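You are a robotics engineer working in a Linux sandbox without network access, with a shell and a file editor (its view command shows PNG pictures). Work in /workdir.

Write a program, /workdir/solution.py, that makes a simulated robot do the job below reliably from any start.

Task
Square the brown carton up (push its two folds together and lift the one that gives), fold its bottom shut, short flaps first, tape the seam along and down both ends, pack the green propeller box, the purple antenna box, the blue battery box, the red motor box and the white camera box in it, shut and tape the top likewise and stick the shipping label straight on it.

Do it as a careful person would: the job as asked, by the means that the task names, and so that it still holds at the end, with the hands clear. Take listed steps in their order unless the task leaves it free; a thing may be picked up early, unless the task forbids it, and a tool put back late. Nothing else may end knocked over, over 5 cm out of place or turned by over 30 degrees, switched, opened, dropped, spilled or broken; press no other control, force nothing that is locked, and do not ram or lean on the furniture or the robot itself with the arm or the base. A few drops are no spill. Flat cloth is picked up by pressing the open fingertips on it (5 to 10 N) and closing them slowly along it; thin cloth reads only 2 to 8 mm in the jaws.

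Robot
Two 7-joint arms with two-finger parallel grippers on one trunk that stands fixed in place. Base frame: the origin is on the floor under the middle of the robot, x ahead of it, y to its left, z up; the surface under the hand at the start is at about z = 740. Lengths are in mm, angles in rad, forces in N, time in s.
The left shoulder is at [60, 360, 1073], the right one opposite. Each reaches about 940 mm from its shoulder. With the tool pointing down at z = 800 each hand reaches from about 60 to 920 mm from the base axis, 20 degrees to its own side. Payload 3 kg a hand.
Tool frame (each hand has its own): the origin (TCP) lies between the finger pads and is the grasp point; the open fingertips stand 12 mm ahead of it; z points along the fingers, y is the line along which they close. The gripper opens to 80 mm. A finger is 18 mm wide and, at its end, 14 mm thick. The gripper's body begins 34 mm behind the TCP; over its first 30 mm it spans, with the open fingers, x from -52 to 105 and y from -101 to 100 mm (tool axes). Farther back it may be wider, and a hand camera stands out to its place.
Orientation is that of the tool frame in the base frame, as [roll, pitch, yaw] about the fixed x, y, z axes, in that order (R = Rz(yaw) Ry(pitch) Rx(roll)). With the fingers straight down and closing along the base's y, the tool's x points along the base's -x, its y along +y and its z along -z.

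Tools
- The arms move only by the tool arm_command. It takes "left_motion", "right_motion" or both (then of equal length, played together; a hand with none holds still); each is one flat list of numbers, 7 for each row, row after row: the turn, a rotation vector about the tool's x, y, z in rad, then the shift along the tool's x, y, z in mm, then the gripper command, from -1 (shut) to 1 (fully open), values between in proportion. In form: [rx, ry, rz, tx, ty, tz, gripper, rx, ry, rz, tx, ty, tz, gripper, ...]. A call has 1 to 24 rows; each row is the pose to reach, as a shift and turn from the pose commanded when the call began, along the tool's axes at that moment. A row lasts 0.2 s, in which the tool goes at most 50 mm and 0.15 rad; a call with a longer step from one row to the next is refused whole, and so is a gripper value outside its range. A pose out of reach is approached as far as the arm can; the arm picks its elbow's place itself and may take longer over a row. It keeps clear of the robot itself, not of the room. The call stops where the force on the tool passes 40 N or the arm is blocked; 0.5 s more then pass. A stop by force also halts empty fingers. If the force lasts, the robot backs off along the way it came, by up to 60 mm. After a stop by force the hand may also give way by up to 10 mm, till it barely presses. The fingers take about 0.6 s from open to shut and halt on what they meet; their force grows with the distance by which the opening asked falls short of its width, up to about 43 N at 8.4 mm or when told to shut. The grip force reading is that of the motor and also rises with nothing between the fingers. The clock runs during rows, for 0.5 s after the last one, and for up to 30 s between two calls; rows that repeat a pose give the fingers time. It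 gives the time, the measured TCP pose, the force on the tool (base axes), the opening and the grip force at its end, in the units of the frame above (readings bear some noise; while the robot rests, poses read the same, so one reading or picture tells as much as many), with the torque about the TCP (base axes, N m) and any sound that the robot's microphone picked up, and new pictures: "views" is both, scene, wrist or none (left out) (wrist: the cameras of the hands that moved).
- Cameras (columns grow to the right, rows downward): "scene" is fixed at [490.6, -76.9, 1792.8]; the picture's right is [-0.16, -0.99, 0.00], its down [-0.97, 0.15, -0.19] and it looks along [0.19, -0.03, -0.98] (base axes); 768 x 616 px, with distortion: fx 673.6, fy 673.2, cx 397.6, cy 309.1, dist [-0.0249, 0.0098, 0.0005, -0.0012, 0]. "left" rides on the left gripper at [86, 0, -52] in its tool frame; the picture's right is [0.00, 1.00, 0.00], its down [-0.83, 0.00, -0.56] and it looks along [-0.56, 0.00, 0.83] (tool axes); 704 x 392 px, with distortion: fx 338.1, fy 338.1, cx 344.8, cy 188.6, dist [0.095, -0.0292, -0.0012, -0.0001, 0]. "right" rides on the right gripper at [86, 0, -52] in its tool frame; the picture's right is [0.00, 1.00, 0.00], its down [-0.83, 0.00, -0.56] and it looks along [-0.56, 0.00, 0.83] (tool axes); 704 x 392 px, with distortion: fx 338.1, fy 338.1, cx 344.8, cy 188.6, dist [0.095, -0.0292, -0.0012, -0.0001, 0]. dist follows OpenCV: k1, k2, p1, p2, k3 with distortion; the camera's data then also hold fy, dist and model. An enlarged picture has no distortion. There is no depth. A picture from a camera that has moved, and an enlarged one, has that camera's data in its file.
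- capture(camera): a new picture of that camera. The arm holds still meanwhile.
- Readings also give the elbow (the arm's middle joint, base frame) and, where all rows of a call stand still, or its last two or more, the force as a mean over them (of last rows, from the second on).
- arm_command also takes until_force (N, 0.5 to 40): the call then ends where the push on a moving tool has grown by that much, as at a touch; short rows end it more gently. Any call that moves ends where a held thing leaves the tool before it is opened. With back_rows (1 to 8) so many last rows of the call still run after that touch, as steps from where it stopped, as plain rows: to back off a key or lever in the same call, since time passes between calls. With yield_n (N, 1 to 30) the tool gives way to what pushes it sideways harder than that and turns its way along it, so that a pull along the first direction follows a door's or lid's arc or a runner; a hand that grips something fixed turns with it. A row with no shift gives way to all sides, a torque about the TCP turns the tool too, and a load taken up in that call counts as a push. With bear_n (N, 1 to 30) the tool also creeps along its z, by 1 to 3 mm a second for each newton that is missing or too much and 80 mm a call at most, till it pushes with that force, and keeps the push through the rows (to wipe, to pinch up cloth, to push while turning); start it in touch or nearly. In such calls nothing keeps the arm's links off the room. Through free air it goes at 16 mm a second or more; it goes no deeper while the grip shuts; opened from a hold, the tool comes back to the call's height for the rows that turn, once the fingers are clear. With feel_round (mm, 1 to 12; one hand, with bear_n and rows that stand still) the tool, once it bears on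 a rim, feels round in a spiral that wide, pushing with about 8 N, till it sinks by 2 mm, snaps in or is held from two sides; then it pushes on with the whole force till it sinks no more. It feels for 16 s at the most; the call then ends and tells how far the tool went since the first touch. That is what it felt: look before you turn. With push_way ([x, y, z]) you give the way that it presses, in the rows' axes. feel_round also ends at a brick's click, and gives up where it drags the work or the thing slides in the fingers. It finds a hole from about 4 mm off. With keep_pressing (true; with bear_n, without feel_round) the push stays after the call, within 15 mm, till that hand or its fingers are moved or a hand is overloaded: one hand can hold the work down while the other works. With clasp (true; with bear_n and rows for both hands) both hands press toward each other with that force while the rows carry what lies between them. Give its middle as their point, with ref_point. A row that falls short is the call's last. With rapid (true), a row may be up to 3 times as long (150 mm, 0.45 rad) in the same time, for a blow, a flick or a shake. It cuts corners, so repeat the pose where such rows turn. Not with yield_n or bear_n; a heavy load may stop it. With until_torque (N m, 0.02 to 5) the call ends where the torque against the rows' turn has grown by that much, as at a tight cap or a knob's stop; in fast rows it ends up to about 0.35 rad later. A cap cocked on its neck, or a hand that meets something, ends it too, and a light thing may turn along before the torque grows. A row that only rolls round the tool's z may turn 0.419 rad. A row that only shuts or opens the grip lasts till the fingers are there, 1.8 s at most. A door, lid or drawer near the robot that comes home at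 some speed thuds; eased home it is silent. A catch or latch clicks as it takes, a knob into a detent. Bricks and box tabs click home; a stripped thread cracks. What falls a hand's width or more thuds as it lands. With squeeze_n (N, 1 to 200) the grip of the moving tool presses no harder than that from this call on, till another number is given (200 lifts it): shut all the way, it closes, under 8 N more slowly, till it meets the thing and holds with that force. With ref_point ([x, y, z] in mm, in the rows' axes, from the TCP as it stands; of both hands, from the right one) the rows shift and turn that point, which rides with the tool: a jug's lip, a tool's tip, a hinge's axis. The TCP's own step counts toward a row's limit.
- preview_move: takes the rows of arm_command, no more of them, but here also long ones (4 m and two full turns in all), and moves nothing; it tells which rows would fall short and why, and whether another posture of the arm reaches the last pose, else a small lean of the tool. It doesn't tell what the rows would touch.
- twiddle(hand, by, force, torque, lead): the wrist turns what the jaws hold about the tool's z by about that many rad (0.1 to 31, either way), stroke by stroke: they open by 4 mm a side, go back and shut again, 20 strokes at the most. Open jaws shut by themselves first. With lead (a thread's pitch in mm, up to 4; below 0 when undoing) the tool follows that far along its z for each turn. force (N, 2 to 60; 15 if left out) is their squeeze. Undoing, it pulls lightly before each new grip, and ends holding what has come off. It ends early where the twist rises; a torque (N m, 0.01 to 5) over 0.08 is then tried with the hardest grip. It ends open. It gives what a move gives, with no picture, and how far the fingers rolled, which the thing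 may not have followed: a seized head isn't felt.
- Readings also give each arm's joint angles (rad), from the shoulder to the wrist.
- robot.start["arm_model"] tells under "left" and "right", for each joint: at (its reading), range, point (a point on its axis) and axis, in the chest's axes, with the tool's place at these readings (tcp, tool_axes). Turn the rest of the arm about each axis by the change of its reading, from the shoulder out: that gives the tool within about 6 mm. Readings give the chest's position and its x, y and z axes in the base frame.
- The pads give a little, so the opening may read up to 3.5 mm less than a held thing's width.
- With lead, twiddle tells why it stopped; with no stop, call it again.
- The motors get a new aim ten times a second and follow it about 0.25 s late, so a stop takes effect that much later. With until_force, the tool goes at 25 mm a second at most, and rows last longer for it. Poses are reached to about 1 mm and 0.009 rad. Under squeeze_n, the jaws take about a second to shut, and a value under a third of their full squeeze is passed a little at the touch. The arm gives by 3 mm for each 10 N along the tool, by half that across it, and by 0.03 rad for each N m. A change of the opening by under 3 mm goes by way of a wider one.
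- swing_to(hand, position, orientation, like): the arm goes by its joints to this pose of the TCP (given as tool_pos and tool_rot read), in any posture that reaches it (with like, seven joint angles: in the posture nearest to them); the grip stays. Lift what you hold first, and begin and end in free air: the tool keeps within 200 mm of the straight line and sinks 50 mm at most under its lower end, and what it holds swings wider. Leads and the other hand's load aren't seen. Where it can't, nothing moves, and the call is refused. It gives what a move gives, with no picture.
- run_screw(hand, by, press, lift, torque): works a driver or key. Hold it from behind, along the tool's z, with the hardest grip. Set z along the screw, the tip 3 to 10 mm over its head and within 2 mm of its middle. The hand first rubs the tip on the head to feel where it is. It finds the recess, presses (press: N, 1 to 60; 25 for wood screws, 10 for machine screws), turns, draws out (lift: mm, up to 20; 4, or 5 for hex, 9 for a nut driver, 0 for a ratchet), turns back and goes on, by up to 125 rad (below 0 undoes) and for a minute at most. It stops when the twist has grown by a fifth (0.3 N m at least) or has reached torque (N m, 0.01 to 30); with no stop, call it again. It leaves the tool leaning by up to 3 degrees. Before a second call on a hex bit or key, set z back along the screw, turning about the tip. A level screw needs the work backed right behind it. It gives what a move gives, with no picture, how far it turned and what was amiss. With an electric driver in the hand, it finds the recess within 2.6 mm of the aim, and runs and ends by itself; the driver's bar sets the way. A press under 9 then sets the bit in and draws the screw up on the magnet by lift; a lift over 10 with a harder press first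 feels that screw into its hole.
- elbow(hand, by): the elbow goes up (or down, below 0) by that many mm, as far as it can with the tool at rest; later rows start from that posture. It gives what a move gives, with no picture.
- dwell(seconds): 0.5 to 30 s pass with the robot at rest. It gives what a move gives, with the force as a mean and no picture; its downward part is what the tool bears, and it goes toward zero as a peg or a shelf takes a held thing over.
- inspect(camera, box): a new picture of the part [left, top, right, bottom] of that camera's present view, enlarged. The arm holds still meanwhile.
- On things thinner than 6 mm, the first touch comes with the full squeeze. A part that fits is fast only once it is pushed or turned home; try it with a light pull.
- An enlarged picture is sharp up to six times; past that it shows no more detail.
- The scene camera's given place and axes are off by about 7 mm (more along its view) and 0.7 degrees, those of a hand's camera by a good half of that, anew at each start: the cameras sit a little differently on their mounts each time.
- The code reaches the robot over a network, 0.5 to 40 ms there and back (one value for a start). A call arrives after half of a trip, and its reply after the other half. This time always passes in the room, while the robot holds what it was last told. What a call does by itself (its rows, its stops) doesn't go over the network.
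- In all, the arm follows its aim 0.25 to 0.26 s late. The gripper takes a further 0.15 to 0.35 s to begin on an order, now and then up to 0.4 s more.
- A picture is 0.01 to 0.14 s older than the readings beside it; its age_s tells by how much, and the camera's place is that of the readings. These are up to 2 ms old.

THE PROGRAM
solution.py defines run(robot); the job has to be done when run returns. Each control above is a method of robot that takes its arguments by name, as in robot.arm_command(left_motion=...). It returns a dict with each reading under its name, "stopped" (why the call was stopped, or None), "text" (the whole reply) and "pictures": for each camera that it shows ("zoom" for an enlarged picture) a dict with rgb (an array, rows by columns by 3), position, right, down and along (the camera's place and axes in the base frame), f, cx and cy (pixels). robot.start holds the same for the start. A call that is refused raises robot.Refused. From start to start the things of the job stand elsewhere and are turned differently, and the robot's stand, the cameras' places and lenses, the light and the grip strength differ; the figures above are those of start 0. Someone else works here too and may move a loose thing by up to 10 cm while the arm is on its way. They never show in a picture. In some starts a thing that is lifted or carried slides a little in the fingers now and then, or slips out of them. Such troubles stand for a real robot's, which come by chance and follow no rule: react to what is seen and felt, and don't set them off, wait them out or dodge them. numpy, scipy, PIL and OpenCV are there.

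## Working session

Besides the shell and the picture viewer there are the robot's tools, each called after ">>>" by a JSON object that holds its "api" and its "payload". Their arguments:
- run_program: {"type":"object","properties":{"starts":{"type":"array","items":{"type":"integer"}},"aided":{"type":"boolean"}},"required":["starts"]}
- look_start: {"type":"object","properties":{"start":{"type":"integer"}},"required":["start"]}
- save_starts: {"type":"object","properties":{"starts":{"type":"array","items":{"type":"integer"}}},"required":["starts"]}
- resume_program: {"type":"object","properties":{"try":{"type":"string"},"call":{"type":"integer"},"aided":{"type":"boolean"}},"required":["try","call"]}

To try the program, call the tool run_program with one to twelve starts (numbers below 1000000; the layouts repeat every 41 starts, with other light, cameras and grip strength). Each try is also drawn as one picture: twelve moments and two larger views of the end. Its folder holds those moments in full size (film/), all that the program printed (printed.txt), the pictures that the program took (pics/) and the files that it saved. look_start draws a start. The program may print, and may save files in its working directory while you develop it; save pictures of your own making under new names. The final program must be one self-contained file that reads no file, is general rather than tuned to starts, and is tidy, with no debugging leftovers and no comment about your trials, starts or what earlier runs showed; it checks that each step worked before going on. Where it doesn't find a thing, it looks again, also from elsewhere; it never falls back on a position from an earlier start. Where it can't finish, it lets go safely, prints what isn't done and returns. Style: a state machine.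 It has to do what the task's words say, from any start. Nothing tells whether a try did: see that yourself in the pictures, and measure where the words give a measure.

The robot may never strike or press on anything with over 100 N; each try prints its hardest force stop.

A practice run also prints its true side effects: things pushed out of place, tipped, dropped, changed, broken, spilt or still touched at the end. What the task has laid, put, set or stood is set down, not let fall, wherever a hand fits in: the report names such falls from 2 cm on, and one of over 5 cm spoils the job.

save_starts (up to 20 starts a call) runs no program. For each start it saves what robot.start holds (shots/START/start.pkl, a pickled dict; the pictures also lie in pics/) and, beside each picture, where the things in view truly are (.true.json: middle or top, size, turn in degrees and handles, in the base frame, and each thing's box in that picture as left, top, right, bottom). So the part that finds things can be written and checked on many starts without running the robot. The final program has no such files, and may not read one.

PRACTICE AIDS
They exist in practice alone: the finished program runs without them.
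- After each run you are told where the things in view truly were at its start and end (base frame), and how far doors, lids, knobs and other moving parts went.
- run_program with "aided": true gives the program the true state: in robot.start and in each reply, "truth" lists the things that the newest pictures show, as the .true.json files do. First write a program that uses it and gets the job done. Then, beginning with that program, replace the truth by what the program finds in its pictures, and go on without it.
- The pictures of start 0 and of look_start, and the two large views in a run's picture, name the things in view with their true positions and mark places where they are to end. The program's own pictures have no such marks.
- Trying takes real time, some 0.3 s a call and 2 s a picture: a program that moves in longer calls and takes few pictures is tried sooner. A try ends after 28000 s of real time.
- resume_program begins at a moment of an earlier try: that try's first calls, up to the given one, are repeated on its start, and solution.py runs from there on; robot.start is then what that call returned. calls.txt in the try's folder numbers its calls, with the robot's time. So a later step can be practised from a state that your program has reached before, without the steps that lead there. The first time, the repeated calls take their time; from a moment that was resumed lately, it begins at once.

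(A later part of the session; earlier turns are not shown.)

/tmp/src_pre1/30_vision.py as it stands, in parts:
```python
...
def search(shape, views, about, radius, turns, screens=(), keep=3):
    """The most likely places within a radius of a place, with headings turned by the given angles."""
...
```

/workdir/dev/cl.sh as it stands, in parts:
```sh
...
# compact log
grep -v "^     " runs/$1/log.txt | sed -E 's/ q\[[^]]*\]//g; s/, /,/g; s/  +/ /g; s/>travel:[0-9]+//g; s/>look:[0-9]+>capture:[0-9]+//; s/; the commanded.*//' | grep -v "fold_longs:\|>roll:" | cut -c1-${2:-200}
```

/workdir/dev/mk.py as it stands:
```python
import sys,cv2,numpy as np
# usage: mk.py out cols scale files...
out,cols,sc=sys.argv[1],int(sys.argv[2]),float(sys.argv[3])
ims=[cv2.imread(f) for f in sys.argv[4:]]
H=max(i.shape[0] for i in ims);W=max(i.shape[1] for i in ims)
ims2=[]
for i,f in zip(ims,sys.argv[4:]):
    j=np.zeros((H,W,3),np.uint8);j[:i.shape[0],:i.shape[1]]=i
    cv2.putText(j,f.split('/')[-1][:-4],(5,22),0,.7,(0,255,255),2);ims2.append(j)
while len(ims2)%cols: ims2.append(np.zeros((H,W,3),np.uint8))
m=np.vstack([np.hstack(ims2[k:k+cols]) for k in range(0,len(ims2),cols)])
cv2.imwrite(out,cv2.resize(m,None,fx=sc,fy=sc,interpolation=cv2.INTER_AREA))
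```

>>> {"api": "run_program", "payload": {"starts": [35,25,3,38,4,40,13,2], "aided": true}}

```text
start 35: the program ran to its end; ended at 792 s after 429 calls; force stops 3, the hardest at 40 N; side effects: order gun is still touched; picture: runs/079_start35/film.png
truly, at the start (base frame, mm): brown carton middle [636.0, -118.0, 742.0], turned 172.0 degrees; green propeller box middle [670.0, 161.0, 752.0], turned -130.0 degrees; brown carton inside top [643.0, -74.0, 818.0], turned 172.0 degrees; purple antenna box middle [518.0, 269.0, 753.0], turned 62.0 degrees; blue battery box middle [559.0, 82.0, 756.0], turned 40.0 degrees; red motor box middle [633.0, 261.0, 757.0], turned -13.0 degrees; white camera box middle [442.0, 144.0, 756.0], turned 78.0 degrees; shipping label middle [796.0, 166.0, 815.0], turned -61.0 degrees; folded orange t-shirt middle [635.0, 453.0, 792.0], turned -90.0 degrees; folded orange t-shirt middle [635.0, 448.0, 771.0], turned -89.0 degrees; brown carton back wall middle [488.0, -97.0, 751.0], turned to 178.0 degrees (shut 90.0, open 0.0); folded orange t-shirt middle [635.0, 454.0, 750.0], turned -91.0 degrees; brown carton back top flap middle [475.0, -184.0, 751.0], turned to 0.0 degrees (shut 90.0, open 0.0); brown carton back bottom flap middle [501.0, -9.0, 751.0], turned to 0.0 degrees (shut 90.0, open 0.0); brown carton left wall middle [666.0, -123.0, 748.0], turned to 2.0 degrees (shut 90.0, open 0.0); brown carton front top flap middle [623.0, -206.0, 742.0], turned to 0.0 degrees (shut 90.0, open 0.0)
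truly, at the end (base frame, mm): brown carton middle [437.0, -104.0, 866.0], turned -153.0 degrees; green propeller box middle [653.0, 154.0, 752.0], turned -90.0 degrees; brown carton inside top [472.0, -172.0, 911.0], turned -153.0 degrees; purple antenna box middle [518.0, 269.0, 753.0], turned 62.0 degrees; blue battery box middle [330.0, 129.0, 756.0], turned 45.0 degrees; red motor box middle [633.0, 261.0, 757.0], turned -13.0 degrees; white camera box middle [442.0, 144.0, 756.0], turned 78.0 degrees; shipping label middle [796.0, 166.0, 815.0], turned -61.0 degrees; red tape gun middle [484.0, -426.0, 767.0], turned 26.0 degrees; brown carton back top flap middle [502.0, -244.0, 778.0], turned to -1.1 degrees (shut 90.0, open 0.0); brown carton back wall middle [501.0, -244.0, 866.0], turned to 92.6 degrees (shut 90.0, open 0.0); brown carton right top flap middle [374.0, -222.0, 782.0], turned to 0.0 degrees (shut 90.0, open 0.0); brown carton right wall middle [374.0, -223.0, 866.0], turned to 87.4 degrees (shut 90.0, open 0.0); brown carton right bottom flap middle [409.0, -206.0, 911.0], turned to 93.8 degrees (shut 90.0, open 0.0); brown carton back bottom flap middle [484.0, -210.0, 917.0], turned to 90.2 degrees (shut 90.0, open 0.0); brown carton front bottom flap middle [455.0, -138.0, 917.0], turned to 90.4 degrees (shut 90.0, open 0.0)
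truly, parts that move: brown carton back wall turns from 90 (shut) to 0 (open) degrees: 178 at the start, 75 to 178 on the way, 92.6 at the end; brown carton back top flap turns from 90 (shut) to 0 (open) degrees: 0 at the start, -4.4 to 1.5 on the way, -1.1 at the end; brown carton back bottom flap turns from 90 (shut) to 0 (open) degrees: 0 at the start, -0.3 to 90.4 on the way, 90.2 at the end; brown carton left wall turns from 90 (shut) to 0 (open) degrees: 2 at the start, 2 to 105 on the way, 87.4 at the end; brown carton front top flap turns from 90 (shut) to 0 (open) degrees: 0 at the start, 0 to 4.4 on the way, 0.9 at the end; brown carton left top flap turns from 90 (shut) to 0 (open) degrees: 0 at the start, 0 to 0 on the way, 0 at the end; brown carton right bottom flap turns from 90 (shut) to 0 (open) degrees: -0 at the start, -0 to 172 on the way, 93.8 at the end; brown carton right top flap turns from 90 (shut) to 0 (open) degrees: -0 at the start, -0 to -0 on the way, 0 at the end
fetch_gun: found no way to get at the gun
fetch_gun: stopped in row 13 (right hand): the arm was blocked (forearm on something outside); the commanded pose is now the measured one
fetch_gun: stopped in row 18 (right hand): the arm was blocked (forearm on something outside); the commanded pose is now the measured one
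fetch_gun: stopped in row 3 (right hand): the force on the tool passed its limit at 40 N (the readings are from after the stop); the commanded pose is now the measured one
fetch_gun: stopped in row 3 (right hand): the force on the tool passed its limit at 40 N (the readings are from after the stop); the commanded pose is now the measured one
dev stop: fetch_gun stopped in row 3 (right hand): the force on the tool passed its limit at 40 N (the readings are from after the stop); the commanded pose is now the measured one call 429
end t 792 calls 429

start 25: the program ran to its end; ended at 821 s after 434 calls; force stops 0; side effects: none; picture: runs/079_start25/film.png
truly, at the start (base frame, mm): brown carton middle [521.0, -53.0, 742.0], turned 160.0 degrees; green propeller box middle [531.0, 246.0, 752.0], turned 179.0 degrees; brown carton inside top [536.0, -11.0, 818.0], turned 160.0 degrees; purple antenna box middle [724.0, 223.0, 753.0], turned 169.0 degrees; blue battery box middle [739.0, 62.0, 756.0], turned -18.0 degrees; red motor box middle [649.0, 125.0, 757.0], turned 49.0 degrees; white camera box middle [465.0, 178.0, 756.0], turned -42.0 degrees; shipping label middle [845.0, 167.0, 815.0], turned -100.0 degrees; brown carton left top flap middle [521.0, -143.0, 748.0], turned to 0.0 degrees (shut 90.0, open 0.0); red tape gun middle [620.0, -342.0, 769.0], turned 1.0 degrees; brown carton left wall middle [550.0, -63.0, 748.0], turned to 2.0 degrees (shut 90.0, open 0.0); brown carton front top flap middle [491.0, -137.0, 742.0], turned to 0.0 degrees (shut 90.0, open 0.0); folded orange t-shirt middle [685.0, 453.0, 792.0], turned -90.0 degrees; brown carton left bottom flap middle [578.0, 17.0, 748.0], turned to 0.0 degrees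 (shut 90.0, open 0.0); folded orange t-shirt middle [685.0, 448.0, 771.0], turned -89.0 degrees; brown carton front bottom flap middle [551.0, 31.0, 742.0], turned to 0.0 degrees (shut 90.0, open 0.0)
truly, at the end (base frame, mm): brown carton middle [478.0, 10.0, 866.0], turned -137.0 degrees; green propeller box middle [531.0, 246.0, 752.0], turned 179.0 degrees; brown carton inside top [530.0, -46.0, 911.0], turned -137.0 degrees; purple antenna box middle [724.0, 223.0, 753.0], turned 169.0 degrees; blue battery box middle [739.0, 62.0, 756.0], turned -18.0 degrees; red motor box middle [649.0, 125.0, 757.0], turned 49.0 degrees; white camera box middle [465.0, 178.0, 756.0], turned -42.0 degrees; shipping label middle [845.0, 167.0, 815.0], turned -100.0 degrees; brown carton back bottom flap middle [552.0, -79.0, 917.0], turned to 90.2 degrees (shut 90.0, open 0.0); brown carton back wall middle [578.0, -107.0, 866.0], turned to 92.6 degrees (shut 90.0, open 0.0); brown carton right bottom flap middle [478.0, -96.0, 908.0], turned to 98.3 degrees (shut 90.0, open 0.0); brown carton left bottom flap middle [578.0, 0.0, 908.0], turned to 98.0 degrees (shut 90.0, open 0.0); brown carton front bottom flap middle [504.0, -18.0, 917.0], turned to 90.5 degrees (shut 90.0, open 0.0); brown carton left wall middle [607.0, 24.0, 866.0], turned to 87.4 degrees (shut 90.0, open 0.0); brown carton right wall middle [449.0, -121.0, 866.0], turned to 87.4 degrees (shut 90.0, open 0.0); brown carton back top flap middle [578.0, -108.0, 778.0], turned to -1.2 degrees (shut 90.0, open 0.0)
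truly, parts that move: brown carton left top flap turns from 90 (shut) to 0 (open) degrees: 0 at the start, 0 to 0 on the way, 0 at the end; brown carton left wall turns from 90 (shut) to 0 (open) degrees: 2 at the start, 2 to 100 on the way, 87.4 at the end; brown carton front top flap turns from 90 (shut) to 0 (open) degrees: 0 at the start, -0.6 to 1.2 on the way, 0.1 at the end; brown carton left bottom flap turns from 90 (shut) to 0 (open) degrees: 0 at the start, 0 to 172 on the way, 98 at the end; brown carton front bottom flap turns from 90 (shut) to 0 (open) degrees: 0 at the start, 0 to 90.5 on the way, 90.5 at the end; brown carton back bottom flap turns from 90 (shut) to 0 (open) degrees: 0 at the start, 0 to 90.6 on the way, 90.2 at the end; brown carton right bottom flap turns from 90 (shut) to 0 (open) degrees: -0 at the start, -0 to 172 on the way, 98.3 at the end; brown carton back wall turns from 90 (shut) to 0 (open) degrees: 178 at the start, 80 to 178 on the way, 92.6 at the end
The gun is not back in its place.
check_tape: the fingers shut to 26 mm instead of 22 mm
,j.carton); j.pick_up('right',grasp,22,200)
  File "solution.py", line 1606, in choose_gun_way
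    return gun_way(grasp, carton.place, *min(ends, key=cost))
                                         ~~~^^^^^^^^^^^^^^^^
  File "solution.py", line 1602, in cost
    for pose in gun_way(grasp, carton.place, *end)]
                ~~~~~~~^^^^^^^^^^^^^^^^^^^^^^^^^^^
  File "solution.py", line 1113, in gun_way
    poses = [grasp.toward(gun_pose(x, TABLE, 0, y).within(place), share) for share in np.linspace(0, 1, 9)]
             ^^^^^^^^^^^^
AttributeError: 'NoneType' object has no attribute 'toward'

end t 821 calls 434

start 3: the program ran to its end; ended at 693 s after 363 calls; force stops 0; side effects: none; picture: runs/079_start3/film.png
truly, at the start (base frame, mm): brown carton middle [554.0, -208.0, 742.0], turned -163.0 degrees; green propeller box middle [689.0, -13.0, 752.0], turned -123.0 degrees; brown carton inside top [541.0, -166.0, 818.0], turned -163.0 degrees; purple antenna box middle [620.0, 94.0, 753.0], turned -82.0 degrees; blue battery box middle [452.0, -12.0, 756.0], turned 142.0 degrees; red motor box middle [441.0, 89.0, 757.0], turned 71.0 degrees; white camera box middle [520.0, 91.0, 756.0], turned 57.0 degrees; shipping label middle [804.0, 6.0, 815.0], turned -77.0 degrees; folded orange t-shirt middle [635.0, 303.0, 792.0], turned -90.0 degrees; folded orange t-shirt middle [635.0, 298.0, 771.0], turned -89.0 degrees; folded orange t-shirt middle [635.0, 303.0, 750.0], turned -91.0 degrees; brown carton back wall middle [411.0, -252.0, 751.0], turned to 178.0 degrees (shut 90.0, open 0.0); brown carton back bottom flap middle [385.0, -167.0, 751.0], turned to 0.0 degrees (shut 90.0, open 0.0); brown carton back top flap middle [437.0, -337.0, 751.0], turned to 0.0 degrees (shut 90.0, open 0.0); brown carton left wall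 middle [583.0, -200.0, 748.0], turned to 2.0 degrees (shut 90.0, open 0.0); brown carton front bottom flap middle [528.0, -123.0, 742.0], turned to 0.0 degrees (shut 90.0, open 0.0)
truly, at the end (base frame, mm): brown carton middle [501.0, -131.0, 866.0], turned -155.0 degrees; green propeller box middle [356.0, 147.0, 752.0], turned -180.0 degrees; brown carton inside top [534.0, -200.0, 911.0], turned -155.0 degrees; purple antenna box middle [629.0, 46.0, 753.0], turned 45.0 degrees; blue battery box middle [407.0, 301.0, 756.0], turned 135.0 degrees; red motor box middle [430.0, 425.0, 757.0], turned 90.0 degrees; white camera box middle [520.0, 91.0, 756.0], turned 57.0 degrees; shipping label middle [804.0, 6.0, 815.0], turned -77.0 degrees; brown carton back bottom flap middle [544.0, -238.0, 917.0], turned to 90.1 degrees (shut 90.0, open 0.0); brown carton right bottom flap middle [469.0, -232.0, 911.0], turned to 93.5 degrees (shut 90.0, open 0.0); brown carton front bottom flap middle [517.0, -166.0, 917.0], turned to 90.4 degrees (shut 90.0, open 0.0); brown carton back wall middle [560.0, -273.0, 866.0], turned to 92.5 degrees (shut 90.0, open 0.0); brown carton left bottom flap middle [592.0, -171.0, 911.0], turned to 92.7 degrees (shut 90.0, open 0.0); brown carton right wall middle [434.0, -247.0, 866.0], turned to 87.5 degrees (shut 90.0, open 0.0); brown carton left wall middle [628.0, -157.0, 866.0], turned to 87.5 degrees (shut 90.0, open 0.0); red tape gun middle [601.0, -445.0, 827.0], turned -118.0 degrees
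truly, parts that move: brown carton back wall turns from 90 (shut) to 0 (open) degrees: 178 at the start, 77.5 to 178 on the way, 92.5 at the end; brown carton back bottom flap turns from 90 (shut) to 0 (open) degrees: 0 at the start, -0.1 to 90.4 on the way, 90.1 at the end; brown carton back top flap turns from 90 (shut) to 0 (open) degrees: 0 at the start, 0 to 4.1 on the way, 1.5 at the end; brown carton left wall turns from 90 (shut) to 0 (open) degrees: 2 at the start, 2 to 102.6 on the way, 87.5 at the end; brown carton front bottom flap turns from 90 (shut) to 0 (open) degrees: 0 at the start, 0 to 90.4 on the way, 90.4 at the end; brown carton left top flap turns from 90 (shut) to 0 (open) degrees: 0 at the start, 0 to 0 on the way, 0 at the end; brown carton front top flap turns from 90 (shut) to 0 (open) degrees: 0 at the start, -3 to 0.8 on the way, -0 at the end; brown carton right top flap turns from 90 (shut) to 0 (open) degrees: -0 at the start, -0 to -0 on the way, -0 at the end
fetch_gun: the gun thing is not to be seen
fetch_gun: the gun thing is not to be seen
fetch_gun: the gun thing is not to be seen
fetch_gun: the gun thing is not to be seen
fetch_gun: the gun thing is not to be seen
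dev stop: fetch_gun the gun thing is not to be seen call 363
end t 693 calls 363

start 38: the program ran to its end; ended at 651 s after 324 calls; force stops 0; side effects: none; picture: runs/079_start38/film.png
truly, at the start (base frame, mm): brown carton middle [609.0, -143.0, 742.0], turned -90.0 degrees; green propeller box middle [622.0, 130.0, 752.0], turned -49.0 degrees; brown carton inside top [564.0, -143.0, 818.0], turned -90.0 degrees; purple antenna box middle [627.0, 233.0, 753.0], turned 91.0 degrees; blue battery box middle [534.0, 26.0, 756.0], turned 152.0 degrees; red motor box middle [364.0, 49.0, 757.0], turned -165.0 degrees; white camera box middle [454.0, 174.0, 756.0], turned -90.0 degrees; shipping label middle [764.0, 176.0, 815.0], turned -75.0 degrees; folded orange t-shirt middle [635.0, 403.0, 792.0], turned -90.0 degrees; folded orange t-shirt middle [635.0, 398.0, 771.0], turned -89.0 degrees; brown carton back bottom flap middle [520.0, -293.0, 751.0], turned to 0.0 degrees (shut 90.0, open 0.0); brown carton back wall middle [609.0, -293.0, 751.0], turned to 178.0 degrees (shut 90.0, open 0.0); label feeder middle [796.0, 185.0, 777.0], turned -75.0 degrees; brown carton front bottom flap middle [520.0, -143.0, 742.0], turned to 0.0 degrees (shut 90.0, open 0.0); brown carton left bottom flap middle [524.0, -113.0, 748.0], turned to 0.0 degrees (shut 90.0, open 0.0); brown carton left wall middle [609.0, -113.0, 748.0], turned to 2.0 degrees (shut 90.0, open 0.0)
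truly, at the end (base frame, mm): brown carton middle [484.0, -93.0, 866.0], turned -143.0 degrees; green propeller box middle [622.0, 130.0, 752.0], turned -49.0 degrees; brown carton inside top [530.0, -155.0, 911.0], turned -143.0 degrees; purple antenna box middle [433.0, 306.0, 753.0], turned 0.0 degrees; blue battery box middle [353.0, 183.0, 756.0], turned -180.0 degrees; red motor box middle [364.0, 49.0, 757.0], turned -165.0 degrees; white camera box middle [454.0, 174.0, 756.0], turned -90.0 degrees; shipping label middle [764.0, 176.0, 815.0], turned -75.0 degrees; brown carton back bottom flap middle [548.0, -190.0, 917.0], turned to 90.1 degrees (shut 90.0, open 0.0); brown carton right bottom flap middle [473.0, -199.0, 911.0], turned to 93.0 degrees (shut 90.0, open 0.0); brown carton back wall middle [571.0, -220.0, 866.0], turned to 92.5 degrees (shut 90.0, open 0.0); brown carton front bottom flap middle [507.0, -124.0, 917.0], turned to 90.4 degrees (shut 90.0, open 0.0); brown carton right wall middle [442.0, -221.0, 866.0], turned to 87.5 degrees (shut 90.0, open 0.0); brown carton left bottom flap middle [582.0, -114.0, 912.0], turned to 92.0 degrees (shut 90.0, open 0.0); folded orange t-shirt middle [635.0, 403.0, 792.0], turned -90.0 degrees; folded orange t-shirt middle [635.0, 398.0, 771.0], turned -89.0 degrees
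truly, parts that move: brown carton back bottom flap turns from 90 (shut) to 0 (open) degrees: 0 at the start, -0.6 to 90.4 on the way, 90.1 at the end; brown carton back wall turns from 90 (shut) to 0 (open) degrees: 178 at the start, 77.1 to 178 on the way, 92.5 at the end; brown carton front bottom flap turns from 90 (shut) to 0 (open) degrees: 0 at the start, -0.3 to 90.4 on the way, 90.4 at the end; brown carton left bottom flap turns from 90 (shut) to 0 (open) degrees: 0 at the start, 0 to 172 on the way, 92 at the end; brown carton left wall turns from 90 (shut) to 0 (open) degrees: 2 at the start, 2 to 102.9 on the way, 87.5 at the end; brown carton back top flap turns from 90 (shut) to 0 (open) degrees: 0 at the start, 0 to 5 on the way, 1 at the end; brown carton right bottom flap turns from 90 (shut) to 0 (open) degrees: -0 at the start, -0 to 172 on the way, 93 at the end; brown carton right wall turns from 90 (shut) to 0 (open) degrees: 2 at the start, 2 to 102.9 on the way, 87.5 at the end
clear: stopped in row 4 (left hand): the held thing left the tool; the commanded pose is now the measured one
fetch_gun: found no way to get at the gun
fetch_gun: found no way to get at the gun
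fetch_gun: found no way to get at the gun
fetch_gun: found no way to get at the gun
fetch_gun: found no way to get at the gun
dev stop: fetch_gun found no way to get at the gun call 324
end t 651 calls 324

start 4: the program ran to its end; ended at 870 s after 481 calls; force stops 0; side effects: none; picture: runs/079_start4/film.png
truly, at the start (base frame, mm): brown carton middle [631.0, -83.0, 742.0], turned -95.0 degrees; green propeller box middle [441.0, 260.0, 752.0], turned 121.0 degrees; brown carton inside top [586.0, -79.0, 818.0], turned -95.0 degrees; purple antenna box middle [665.0, 211.0, 753.0], turned -140.0 degrees; blue battery box middle [544.0, 102.0, 756.0], turned -52.0 degrees; red motor box middle [449.0, 84.0, 757.0], turned -40.0 degrees; white camera box middle [554.0, 205.0, 756.0], turned 20.0 degrees; shipping label middle [774.0, 178.0, 815.0], turned -71.0 degrees; brown carton back bottom flap middle [530.0, -225.0, 751.0], turned to 0.0 degrees (shut 90.0, open 0.0); brown carton back wall middle [619.0, -232.0, 751.0], turned to 178.0 degrees (shut 90.0, open 0.0); brown carton back top flap middle [707.0, -239.0, 751.0], turned to 0.0 degrees (shut 90.0, open 0.0); folded orange t-shirt middle [635.0, 453.0, 792.0], turned -90.0 degrees; brown carton front bottom flap middle [542.0, -76.0, 742.0], turned to 0.0 degrees (shut 90.0, open 0.0); folded orange t-shirt middle [635.0, 448.0, 771.0], turned -89.0 degrees; red tape gun middle [608.0, -436.0, 769.0], turned 11.0 degrees; brown carton left bottom flap middle [548.0, -46.0, 748.0], turned to 0.0 degrees (shut 90.0, open 0.0)
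truly, at the end (base frame, mm): brown carton middle [526.0, -82.0, 866.0], turned -153.0 degrees; green propeller box middle [441.0, 260.0, 752.0], turned 121.0 degrees; brown carton inside top [560.0, -151.0, 911.0], turned -153.0 degrees; purple antenna box middle [665.0, 211.0, 753.0], turned -140.0 degrees; blue battery box middle [589.0, 142.0, 756.0], turned -51.0 degrees; red motor box middle [409.0, 120.0, 757.0], turned -45.0 degrees; white camera box middle [554.0, 205.0, 756.0], turned 20.0 degrees; shipping label middle [774.0, 178.0, 815.0], turned -71.0 degrees; brown carton back bottom flap middle [572.0, -188.0, 917.0], turned to 90.1 degrees (shut 90.0, open 0.0); brown carton back wall middle [589.0, -222.0, 866.0], turned to 92.5 degrees (shut 90.0, open 0.0); brown carton left bottom flap middle [618.0, -120.0, 912.0], turned to 92.0 degrees (shut 90.0, open 0.0); folded orange t-shirt middle [635.0, 453.0, 792.0], turned -90.0 degrees; brown carton right bottom flap middle [496.0, -184.0, 911.0], turned to 93.7 degrees (shut 90.0, open 0.0); brown carton left wall middle [653.0, -104.0, 866.0], turned to 87.5 degrees (shut 90.0, open 0.0); red tape gun middle [737.0, -157.0, 789.0], turned -92.0 degrees; brown carton front bottom flap middle [543.0, -116.0, 917.0], turned to 90.3 degrees (shut 90.0, open 0.0)
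truly, parts that move: brown carton back bottom flap turns from 90 (shut) to 0 (open) degrees: 0 at the start, -0.4 to 90.4 on the way, 90.1 at the end; brown carton back wall turns from 90 (shut) to 0 (open) degrees: 178 at the start, 74.4 to 178 on the way, 92.5 at the end; brown carton back top flap turns from 90 (shut) to 0 (open) degrees: 0 at the start, -2.3 to 1.5 on the way, 1.1 at the end; brown carton front bottom flap turns from 90 (shut) to 0 (open) degrees: 0 at the start, 0 to 90.4 on the way, 90.3 at the end; brown carton left bottom flap turns from 90 (shut) to 0 (open) degrees: 0 at the start, 0 to 172 on the way, 92 at the end; brown carton right bottom flap turns from 90 (shut) to 0 (open) degrees: -0 at the start, -0 to 172 on the way, 93.7 at the end; brown carton right wall turns from 90 (shut) to 0 (open) degrees: 2 at the start, 2 to 105.6 on the way, 87.5 at the end; brown carton right top flap turns from 90 (shut) to 0 (open) degrees: -0 at the start, -0 to -0 on the way, -0 at the end
clear: the fingers shut to 0 mm instead of 38 mm
The gun is not back in its place.
end t 870 calls 481

start 40: the program ran to its end; ended at 595 s after 314 calls; force stops 0; side effects: none; picture: runs/079_start40/film.png
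truly, at the start (base frame, mm): brown carton middle [679.0, -109.0, 742.0], turned 174.0 degrees; green propeller box middle [686.0, 252.0, 752.0], turned 168.0 degrees; brown carton inside top [683.0, -65.0, 818.0], turned 174.0 degrees; purple antenna box middle [580.0, 252.0, 753.0], turned 105.0 degrees; blue battery box middle [709.0, 75.0, 756.0], turned -126.0 degrees; red motor box middle [545.0, 155.0, 757.0], turned -42.0 degrees; white camera box middle [838.0, 42.0, 756.0], turned -60.0 degrees; shipping label middle [830.0, 211.0, 815.0], turned -96.0 degrees; folded orange t-shirt middle [735.0, 453.0, 792.0], turned -90.0 degrees; folded orange t-shirt middle [735.0, 448.0, 771.0], turned -89.0 degrees; brown carton left wall middle [709.0, -113.0, 748.0], turned to 2.0 degrees (shut 90.0, open 0.0); brown carton left top flap middle [700.0, -197.0, 748.0], turned to 0.0 degrees (shut 90.0, open 0.0); label feeder middle [863.0, 208.0, 777.0], turned -96.0 degrees; brown carton front top flap middle [669.0, -198.0, 742.0], turned to 0.0 degrees (shut 90.0, open 0.0); folded orange t-shirt middle [735.0, 453.0, 750.0], turned -91.0 degrees; brown carton left bottom flap middle [718.0, -28.0, 748.0], turned to 0.0 degrees (shut 90.0, open 0.0)
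truly, at the end (base frame, mm): brown carton middle [516.0, -15.0, 866.0], turned -150.0 degrees; green propeller box middle [686.0, 252.0, 752.0], turned 168.0 degrees; brown carton inside top [555.0, -81.0, 911.0], turned -150.0 degrees; purple antenna box middle [580.0, 252.0, 753.0], turned 105.0 degrees; blue battery box middle [709.0, 75.0, 756.0], turned -126.0 degrees; red motor box middle [545.0, 155.0, 757.0], turned -42.0 degrees; white camera box middle [530.0, 343.0, 756.0], turned -45.0 degrees; shipping label middle [830.0, 211.0, 815.0], turned -96.0 degrees; brown carton back bottom flap middle [568.0, -118.0, 917.0], turned to 90.2 degrees (shut 90.0, open 0.0); brown carton right bottom flap middle [493.0, -119.0, 911.0], turned to 92.9 degrees (shut 90.0, open 0.0); brown carton back wall middle [587.0, -151.0, 866.0], turned to 92.6 degrees (shut 90.0, open 0.0); red tape gun middle [587.0, -267.0, 827.0], turned -158.0 degrees; brown carton right wall middle [459.0, -136.0, 866.0], turned to 87.4 degrees (shut 90.0, open 0.0); brown carton front bottom flap middle [535.0, -48.0, 917.0], turned to 90.4 degrees (shut 90.0, open 0.0); brown carton left bottom flap middle [611.0, -47.0, 911.0], turned to 93.4 degrees (shut 90.0, open 0.0); brown carton back top flap middle [587.0, -150.0, 778.0], turned to 1.6 degrees (shut 90.0, open 0.0)
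truly, parts that move: brown carton left wall turns from 90 (shut) to 0 (open) degrees: 2 at the start, 2 to 103.7 on the way, 87.4 at the end; brown carton left top flap turns from 90 (shut) to 0 (open) degrees: 0 at the start, 0 to 0 on the way, 0 at the end; brown carton front top flap turns from 90 (shut) to 0 (open) degrees: 0 at the start, -1.1 to 0.7 on the way, 0 at the end; brown carton left bottom flap turns from 90 (shut) to 0 (open) degrees: 0 at the start, 0 to 172 on the way, 93.4 at the end; brown carton front bottom flap turns from 90 (shut) to 0 (open) degrees: 0 at the start, 0 to 90.4 on the way, 90.4 at the end; brown carton back wall turns from 90 (shut) to 0 (open) degrees: 178 at the start, 76.3 to 178 on the way, 92.6 at the end; brown carton back top flap turns from 90 (shut) to 0 (open) degrees: 0 at the start, 0 to 2.7 on the way, 1.6 at the end; brown carton back bottom flap turns from 90 (shut) to 0 (open) degrees: 0 at the start, -0.2 to 90.4 on the way, 90.2 at the end
fetch_gun: the gun thing is not to be seen
fetch_gun: the gun thing is not to be seen
fetch_gun: the gun thing is not to be seen
fetch_gun: the gun thing is not to be seen
fetch_gun: the gun thing is not to be seen
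dev stop: fetch_gun the gun thing is not to be seen call 314
end t 595 calls 314

start 13: the program ran to its end; ended at 822 s after 431 calls; force stops 0; side effects: none; picture: runs/079_start13/film.png
truly, at the start (base frame, mm): brown carton middle [712.0, -145.0, 742.0], turned -67.0 degrees; green propeller box middle [745.0, 116.0, 752.0], turned -95.0 degrees; brown carton inside top [671.0, -162.0, 818.0], turned -67.0 degrees; purple antenna box middle [771.0, 205.0, 753.0], turned 68.0 degrees; blue battery box middle [780.0, 41.0, 756.0], turned -103.0 degrees; red motor box middle [603.0, 18.0, 757.0], turned 117.0 degrees; white camera box middle [597.0, 192.0, 756.0], turned 72.0 degrees; shipping label middle [915.0, 174.0, 815.0], turned -82.0 degrees; brown carton left bottom flap middle [622.0, -150.0, 748.0], turned to 0.0 degrees (shut 90.0, open 0.0); brown carton front bottom flap middle [630.0, -179.0, 742.0], turned to 0.0 degrees (shut 90.0, open 0.0); brown carton back bottom flap middle [688.0, -318.0, 751.0], turned to 0.0 degrees (shut 90.0, open 0.0); brown carton left wall middle [700.0, -117.0, 748.0], turned to 2.0 degrees (shut 90.0, open 0.0); brown carton back wall middle [770.0, -283.0, 751.0], turned to 178.0 degrees (shut 90.0, open 0.0); folded orange t-shirt middle [785.0, 403.0, 792.0], turned -90.0 degrees; folded orange t-shirt middle [785.0, 398.0, 771.0], turned -89.0 degrees; brown carton left top flap middle [778.0, -84.0, 748.0], turned to 0.0 degrees (shut 90.0, open 0.0)
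truly, at the end (base frame, mm): brown carton middle [526.0, -65.0, 866.0], turned -153.0 degrees; green propeller box middle [745.0, 116.0, 752.0], turned -95.0 degrees; brown carton inside top [561.0, -133.0, 911.0], turned -153.0 degrees; purple antenna box middle [583.0, 311.0, 753.0], turned 45.0 degrees; blue battery box middle [780.0, 41.0, 756.0], turned -103.0 degrees; red motor box middle [610.0, 86.0, 757.0], turned 90.0 degrees; white camera box middle [597.0, 192.0, 756.0], turned 72.0 degrees; shipping label middle [915.0, 174.0, 815.0], turned -82.0 degrees; folded orange t-shirt middle [785.0, 403.0, 792.0], turned -90.0 degrees; folded orange t-shirt middle [785.0, 398.0, 771.0], turned -89.0 degrees
truly, parts that move: brown carton left bottom flap turns from 90 (shut) to 0 (open) degrees: 0 at the start, 0 to 172 on the way, 97.8 at the end; brown carton front bottom flap turns from 90 (shut) to 0 (open) degrees: 0 at the start, 0 to 90.5 on the way, 90.5 at the end; brown carton back bottom flap turns from 90 (shut) to 0 (open) degrees: 0 at the start, -0.3 to 90.5 on the way, 90.2 at the end; brown carton left wall turns from 90 (shut) to 0 (open) degrees: 2 at the start, 2 to 105.2 on the way, 87.5 at the end; brown carton back wall turns from 90 (shut) to 0 (open) degrees: 178 at the start, 74.8 to 178 on the way, 92.5 at the end; brown carton left top flap turns from 90 (shut) to 0 (open) degrees: 0 at the start, 0 to 0 on the way, 0 at the end; brown carton right bottom flap turns from 90 (shut) to 0 (open) degrees: -0 at the start, -0 to 172 on the way, 97.9 at the end; brown carton front top flap turns from 90 (shut) to 0 (open) degrees: 0 at the start, 0 to 3.3 on the way, 0.5 at the end
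The gun is not back in its place.
check_tape: the right hand fell 69 mm short
check_tape: the right hand fell 77 mm short
check_tape: the right hand fell 77 mm short
end t 822 calls 431

start 2: the program ran to its end; ended at 923 s after 491 calls; force stops 0; side effects: none; picture: runs/079_start2/film.png
truly, at the start (base frame, mm): brown carton middle [524.0, -166.0, 742.0], turned -117.0 degrees; green propeller box middle [529.0, 105.0, 752.0], turned -103.0 degrees; brown carton inside top [485.0, -146.0, 818.0], turned -117.0 degrees; purple antenna box middle [655.0, 175.0, 753.0], turned 75.0 degrees; blue battery box middle [669.0, -17.0, 756.0], turned 168.0 degrees; red motor box middle [644.0, 85.0, 757.0], turned -74.0 degrees; white camera box middle [483.0, 177.0, 756.0], turned 177.0 degrees; shipping label middle [748.0, 70.0, 815.0], turned -90.0 degrees; brown carton left top flap middle [614.0, -178.0, 748.0], turned to 0.0 degrees (shut 90.0, open 0.0); brown carton front top flap middle [603.0, -206.0, 742.0], turned to 0.0 degrees (shut 90.0, open 0.0); brown carton left wall middle [538.0, -139.0, 748.0], turned to 2.0 degrees (shut 90.0, open 0.0); folded orange t-shirt middle [635.0, 353.0, 792.0], turned -90.0 degrees; brown carton back top flap middle [535.0, -340.0, 751.0], turned to 0.0 degrees (shut 90.0, open 0.0); brown carton left bottom flap middle [462.0, -100.0, 748.0], turned to 0.0 degrees (shut 90.0, open 0.0); folded orange t-shirt middle [635.0, 348.0, 771.0], turned -89.0 degrees; brown carton back wall middle [456.0, -299.0, 751.0], turned to 178.0 degrees (shut 90.0, open 0.0)
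truly, at the end (base frame, mm): brown carton middle [454.0, -41.0, 866.0], turned -136.0 degrees; green propeller box middle [381.0, 97.0, 752.0], turned -90.0 degrees; brown carton inside top [507.0, -97.0, 911.0], turned -136.0 degrees; purple antenna box middle [347.0, 351.0, 753.0], turned 135.0 degrees; blue battery box middle [380.0, 218.0, 756.0], turned -180.0 degrees; red motor box middle [644.0, 85.0, 757.0], turned -74.0 degrees; white camera box middle [483.0, 177.0, 756.0], turned 177.0 degrees; shipping label middle [748.0, 70.0, 815.0], turned -90.0 degrees; brown carton back bottom flap middle [529.0, -129.0, 917.0], turned to 90.2 degrees (shut 90.0, open 0.0); brown carton right bottom flap middle [456.0, -147.0, 911.0], turned to 93.3 degrees (shut 90.0, open 0.0); brown carton back wall middle [555.0, -157.0, 866.0], turned to 92.6 degrees (shut 90.0, open 0.0); brown carton right wall middle [427.0, -173.0, 866.0], turned to 87.4 degrees (shut 90.0, open 0.0); brown carton front bottom flap middle [480.0, -69.0, 917.0], turned to 90.4 degrees (shut 90.0, open 0.0); brown carton left bottom flap middle [553.0, -50.0, 912.0], turned to 92.5 degrees (shut 90.0, open 0.0); folded orange t-shirt middle [635.0, 353.0, 792.0], turned -90.0 degrees; folded orange t-shirt middle [635.0, 348.0, 771.0], turned -89.0 degrees
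truly, parts that move: brown carton left top flap turns from 90 (shut) to 0 (open) degrees: 0 at the start, 0 to 0 on the way, 0 at the end; brown carton front top flap turns from 90 (shut) to 0 (open) degrees: 0 at the start, -0.7 to 1.7 on the way, 0.8 at the end; brown carton left wall turns from 90 (shut) to 0 (open) degrees: 2 at the start, 2 to 102.1 on the way, 87.4 at the end; brown carton back top flap turns from 90 (shut) to 0 (open) degrees: 0 at the start, -0.5 to 1.6 on the way, 0 at the end; brown carton left bottom flap turns from 90 (shut) to 0 (open) degrees: 0 at the start, 0 to 172 on the way, 92.5 at the end; brown carton back wall turns from 90 (shut) to 0 (open) degrees: 178 at the start, 77.9 to 178 on the way, 92.6 at the end; brown carton right top flap turns from 90 (shut) to 0 (open) degrees: -0 at the start, -0 to -0 on the way, 0 at the end; brown carton right wall turns from 90 (shut) to 0 (open) degrees: 2 at the start, 2 to 102.1 on the way, 87.4 at the end
take_gun: stopped in row 11 (right hand): the held thing left the tool; the commanded pose is now the measured one
fetch_gun: the gun thing is not to be seen
fetch_gun: the gun thing is not to be seen
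fetch_gun: the gun thing is not to be seen
fetch_gun: the gun thing is not to be seen
fetch_gun: the gun thing is not to be seen
dev stop: fetch_gun the gun thing is not to be seen call 491
end t 923 calls 491
```

```bash
cd /workdir; for s in 35 25 3 38 4 40 13 2; do echo "== $s"; grep -E "PLAN|DROP|^TROUBLE|MOVE gun|REC gun True" runs/079_start$s/log.txt | sed -E 's/, /,/g; s/\.[0-9]//g; s/ cpu [0-9]+//; s/\{.*//; s/ err \[[^]]*\]//' | cut -c1-110 | uniq | head -22; done
```

```text
== 35
   PLAN edge 240 spot [514,-170,26] sq [460,-155,-16] home [580,-419,-0] stand [580,-459,24] 
   MOVE gun 0 [581,-420,-0] right slid [455,-437,769] [580,-469,24]
   DROP row 23 of 17 30
   REC gun True [809,-197,-93] 180 true ([583,-460,769],24,0)
TROUBLE fetch_gun Trouble('found no way to get at the gun')
   REC gun True [810,-196,-93] 180 true ([583,-460,769],24,0)
   MOVE gun 180 [810,-197,-94] right dragged [814,-232,809] [710,-196,-93]
TROUBLE fetch_gun Trouble('stopped in row 13 (right hand): the arm was blocked (forearm on something outside);
   REC gun True [796,-195,-98] 180 true ([810,-202,767],-96,176)
   MOVE gun 180 [797,-196,-98] right dragged [798,-230,809] [696,-195,-98]
TROUBLE fetch_gun Trouble('stopped in row 18 (right hand): the arm was blocked (forearm on something outside);
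   REC gun True [756,-194,-99] 180 true ([797,-200,767],-101,176)
   MOVE gun 180 [756,-195,-100] right dragged [755,-222,809] [700,-217,-99]
   MOVE gun 180 [706,-211,-99] right dragged [699,-234,809] [663,-253,-99]
   REC gun True [670,-246,-99] 180 true ([669,-251,767],-101,176)
   MOVE gun 180 [670,-247,-100] right slid [708,-126,767] [670,-396,-99]
   MOVE gun 180 [669,-395,-98] right slid [698,-313,767] [569,-445,-8]
   REC gun True [669,-393,-100] 180 true ([669,-398,767],-100,176)
   MOVE gun 180 [579,-442,-8] right slid [457,-408,767] [478,-442,24]
   REC gun True [568,-442,-8] 180 true ([575,-442,767],-8,176)
   MOVE gun 180 [486,-439,23] right low [442,-438,767] [580,-379,24]
TROUBLE fetch_gun Trouble('stopped in row 3 (right hand): the force on the tool passed its limit at 40 N (the 
== 25
   PLAN edge 288 spot [550,-80,30] sq [460,-80,-8] home [620,-341,1] stand [620,-361,24] 
   MOVE gun 0 [619,-341,1] right low [579,-359,769] [620,-361,24]
   DROP row 18 of 17 29
   REC gun True [711,-171,-133] -90 true ([714,-166,789],-134,90)
   MOVE gun -90 [712,-172,-134] right dragged [693,-186,862] [669,-214,-133]
   REC gun True [711,-168,-134] -90 true ([715,-164,789],-133,90)
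   MOVE gun -90 [711,-169,-134] right dragged [692,-183,862] [668,-211,-134]
   REC gun True [708,-175,-132] -90 true ([717,-164,789],-133,90)
   MOVE gun -90 [709,-176,-133] right dragged [691,-191,862] [666,-218,-132]
   MOVE gun -90 [717,-166,-134] right dragged [700,-184,862] [661,-189,-134]
   REC gun True [722,-158,-127] -90 true ([717,-167,789],-128,90)
   MOVE gun -90 [722,-159,-127] right dragged [709,-179,862] [666,-181,-127]
   MOVE gun -90 [718,-164,-127] right dragged [705,-184,862] [662,-186,-127]
   MOVE gun -90 [727,-170,-122] right dragged [716,-192,862] [671,-192,-122]
   MOVE gun -90 [717,-171,-122] right dragged [706,-194,862] [661,-194,-122]
   REC gun True [722,-176,-120] -90 true ([723,-170,789],-122,90)
   MOVE gun -90 [723,-177,-121] right dragged [713,-200,862] [667,-199,-120]
   MOVE gun -90 [733,-172,-118] right dragged [724,-196,862] [677,-195,-117]
   MOVE gun -90 [733,-175,-120] right dragged [724,-198,862] [677,-198,-120]
   MOVE gun -90 [740,-173,-120] right dragged [731,-196,862] [684,-196,-119]
   MOVE gun -90 [744,-168,-118] right dragged [736,-192,862] [688,-191,-117]
TROUBLE check_tape Trouble('the fingers shut to 26 mm instead of 22 mm')
== 3
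   PLAN edge 240 spot [526,-200,23] sq [460,-155,0] home [583,-493,-1] stand [583,-493,24] 
   MOVE gun 0 [581,-494,-2] right low [540,-510,769] [583,-493,24]
   DROP row 14 of 17 29
TROUBLE fetch_gun Trouble('the gun thing is not to be seen')
== 38
   PLAN edge 236 spot [538,-170,26] sq [480,-215,-8] home [643,-475,-0] stand [768,-475,12] 
TROUBLE clear Trouble('stopped in row 4 (left hand): the held thing left the tool; the commanded pose is now t
   MOVE gun 0 [644,-476,-0] right low [604,-493,769] [768,-475,12]
   DROP row 25 of 17 31
   REC gun True [712,-104,-99] 0 true ([770,-473,769],12,0)
TROUBLE fetch_gun Trouble('found no way to get at the gun')
   REC gun True [713,-104,-99] 0 true ([770,-473,769],12,0)
TROUBLE fetch_gun Trouble('found no way to get at the gun')
   REC gun True [712,-104,-99] 0 true ([770,-473,769],12,0)
TROUBLE fetch_gun Trouble('found no way to get at the gun')
   REC gun True [713,-104,-99] 0 true ([770,-473,769],12,0)
TROUBLE fetch_gun Trouble('found no way to get at the gun')
   REC gun True [713,-104,-99] 0 true ([770,-473,769],12,0)
TROUBLE fetch_gun Trouble('found no way to get at the gun')
   REC gun True [712,-104,-99] 0 true ([770,-473,769],12,0)
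TROUBLE fetch_gun Trouble('found no way to get at the gun')
== 4
   PLAN edge 236 spot [550,-155,26] sq [440,-200,-8] home [607,-434,11] stand [607,-454,24] 
TROUBLE clear Trouble('the fingers shut to 0 mm instead of 38 mm')
   MOVE gun 0 [608,-435,11] right low [572,-459,769] [607,-454,24]
   DROP row 12 of 17 29
   MOVE gun 0 [549,-391,-7] right slid [462,-398,769] [599,-441,24]
   DROP row 19 of 17 29
   REC gun True [774,-155,-101] -90 true ([599,-442,769],24,0)
   MOVE gun -90 [774,-155,-101] right dragged [771,-180,862] [731,-197,-101]
   MOVE gun -90 [782,-155,-100] right dragged [782,-182,862] [726,-177,-99]
   MOVE gun -90 [732,-179,-105] right dragged [720,-200,862] [732,-238,-105]
   REC gun True [733,-179,-100] -90 true ([732,-174,789],-101,90)
   MOVE gun -90 [734,-179,-100] right dragged [725,-201,862] [733,-239,-100]
   MOVE gun -90 [738,-175,-98] right dragged [730,-197,862] [737,-235,-98]
   REC gun True [737,-178,-97] -90 true ([737,-174,789],-98,90)
   REC gun True [739,-179,-97] -90 true ([737,-174,789],-98,90)
   MOVE gun -90 [739,-180,-97] right dragged [732,-202,862] [739,-239,-97]
   MOVE gun -90 [743,-172,-96] right dragged [740,-195,862] [720,-227,-96]
   REC gun True [728,-203,-98] -90 true ([733,-173,789],-98,90)
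   REC gun True [736,-185,-96] -90 true ([733,-173,789],-98,90)
   MOVE gun -90 [736,-186,-97] right dragged [729,-208,862] [736,-245,-96]
   REC gun True [735,-186,-96] -90 true ([733,-173,789],-98,90)
   MOVE gun -90 [736,-186,-96] right dragged [731,-208,862] [735,-246,-96]
== 40
   PLAN edge 336 spot [550,-80,30] sq [480,-110,0] home [700,-394,-15] stand [700,-394,12] 
   MOVE gun 0 [702,-395,-15] right low [658,-401,769] [700,-394,12]
   DROP row 16 of 17 29
TROUBLE fetch_gun Trouble('the gun thing is not to be seen')
== 13
   PLAN edge 388 spot [550,-140,26] sq [500,-185,0] home [753,-459,-8] stand [753,-459,-8] 
   DROP row 21 of 17 29
   REC gun True [783,-215,-157] -90 true ([751,-459,769],-8,0)
   MOVE gun -90 [784,-216,-158] right dragged [757,-218,862] [741,-258,-157]
   REC gun True [788,-215,-157] -90 true ([794,-211,789],-158,90)
   MOVE gun -90 [788,-215,-158] right dragged [761,-217,862] [745,-257,-157]
   REC gun True [793,-226,-154] -90 true ([798,-222,791],-156,90)
   MOVE gun -90 [793,-227,-154] right dragged [767,-231,862] [750,-269,-154]
   REC gun True [795,-222,-150] -90 true ([800,-218,789],-152,90)
   MOVE gun -90 [796,-223,-151] right dragged [770,-229,862] [753,-265,-150]
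   REC gun True [783,-222,-146] -90 true ([794,-214,789],-146,90)
   MOVE gun -90 [784,-223,-147] right dragged [760,-231,862] [741,-265,-146]
   MOVE gun -90 [790,-216,-147] right dragged [766,-223,862] [748,-257,-147]
   REC gun True [793,-219,-141] -90 true ([794,-215,789],-142,90)
   MOVE gun -90 [793,-220,-141] right dragged [771,-231,862] [750,-262,-141]
   REC gun True [792,-216,-139] -90 true ([795,-212,789],-140,90)
   REC gun True [791,-220,-139] -90 true ([795,-212,789],-140,90)
   MOVE gun -90 [791,-220,-140] right dragged [770,-232,862] [748,-262,-139]
   REC gun True [794,-219,-139] -90 true ([798,-212,789],-140,90)
   MOVE gun -90 [794,-220,-139] right dragged [773,-231,862] [751,-262,-139]
   REC gun True [796,-216,-136] -90 true ([799,-210,789],-138,90)
   MOVE gun -90 [796,-216,-136] right dragged [776,-230,862] [753,-258,-136]
== 2
   PLAN edge 240 spot [538,-155,26] sq [480,-200,0] home [676,-547,5] stand [676,-547,5] 
TROUBLE take_gun Trouble('stopped in row 11 (right hand): the held thing left the tool; the commanded pose is 
   MOVE gun 0 [636,-502,-9] right low [593,-513,769] [676,-547,5]
   DROP row 20 of 17 29
   REC gun True [699,-120,-134] 0 true ([677,-546,769],5,0)
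   MOVE gun 0 [699,-121,-134] right dragged [681,-138,811] [676,-176,-134]
   MOVE gun 0 [678,-178,-134] right slid [751,-75,769] [677,-377,-133]
   MOVE gun 0 [676,-377,-134] right slid [722,-303,769] [675,-527,-43]
   MOVE gun 0 [676,-527,-44] right low [634,-511,769] [676,-547,5]
   DROP row 21 of 17 29
TROUBLE fetch_gun Trouble('the gun thing is not to be seen')
```

```bash
cd /workdir; python - <<'E'
import glob,re
n=0
for lg in sorted(glob.glob('runs/0[4-9]*/log.txt')):
    L=open(lg).read().split('\n'); lifts=sum(l.startswith('STATE take_gun') for l in L)
    for i,l in enumerate(L):
        if 'held thing left' in l and re.match(r'\d+ t',l) and '_drop' not in l:
            m=re.match(r'(\d+) t(\d+) +(\S+)',l); row=re.search(r'row (\d+) \((\w+)',l)
            g=[x for x in L[:i] if '>grip' in x or 'grip:' in x]
            t0=re.match(r'\d+ t(\d+)',g[-1])[1] if g else -1
            print(lg.split('/')[1],m[3][:40],'t',m[2],'dt',int(m[2])-int(t0),row.groups() if row else '')
E
python dev/mk.py /tmp/a.png 2 1 $(for s in 3 40 2; do ls runs/079_start$s/pics/*right.png | tail -3 | head -1; ls runs/079_start$s/pics/*right.png | tail -4 | head -1; done)
```

```text
054_start13 pack:2016>travel:1509>travel:1232 t 484 dt 5 ('9', 'left')
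054_start13 pack:2013 t 615 dt 2 ('3', 'left')
054_start17 tape:1921 t 233 dt 7 ('13', 'right')
054_start25 pack:2016>travel:1509>travel:1232 t 491 dt 4 ('5', 'left')
069_start15 pack:2043>travel:1526>travel:1238>rise:1 t 665 dt 2 ('4', 'left')
069_start2 tape:1973 t 321 dt 68 ('3', 'right')
069_start28 pack:2043>travel:1526>travel:1243 t 648 dt 5 ('9', 'left')
069_start39 clear:1767>rearrange:1656>set_down:1628> t 154 dt 2 ('3', 'left')
071_start15 clear:1784>rearrange:1673>set_down:1645> t 106 dt 2 ('4', 'left')
071_start15 tape:1963 t 821 dt 5 ('1', 'right')
071_start33 clear:1784>rearrange:1671 t 77 dt 2 ('3', 'left')
071_start33 tape:1991 t 546 dt 73 ('3', 'right')
071_start35 take_gun:1933 t 312 dt 3 ('13', 'right')
071_start7 clear:1784>rearrange:1673>set_down:1646 t 52 dt 7 ('1', 'left')
071_start7 peel:2088 t 864 dt 19 ('9', 'left')
078_start13 tape:2081 t 271 dt 7 ('9', 'right')
078_start15 pack:2198 t 539 dt 2 ('3', 'left')
078_start2 pack:2201>travel:1653>travel:1304>rise:1 t 536 dt 3 ('5', 'left')
078_start33 clear:1900>make:1790>set_down:1759>trave t 56 dt 5 ('10', 'left')
078_start39 take_gun:2052 t 411 dt 4 ('16', 'right')
078_start7 pack:2198 t 501 dt 2 ('3', 'left')
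078_start7 take_gun:2052 t 763 dt 2 ('10', 'right')
079_start2 take_gun:2144 t 348 dt 3 ('11', 'right')
079_start38 clear:1988>make:1870>set_down:1834>trave t 106 dt 2 ('4', 'left')
```

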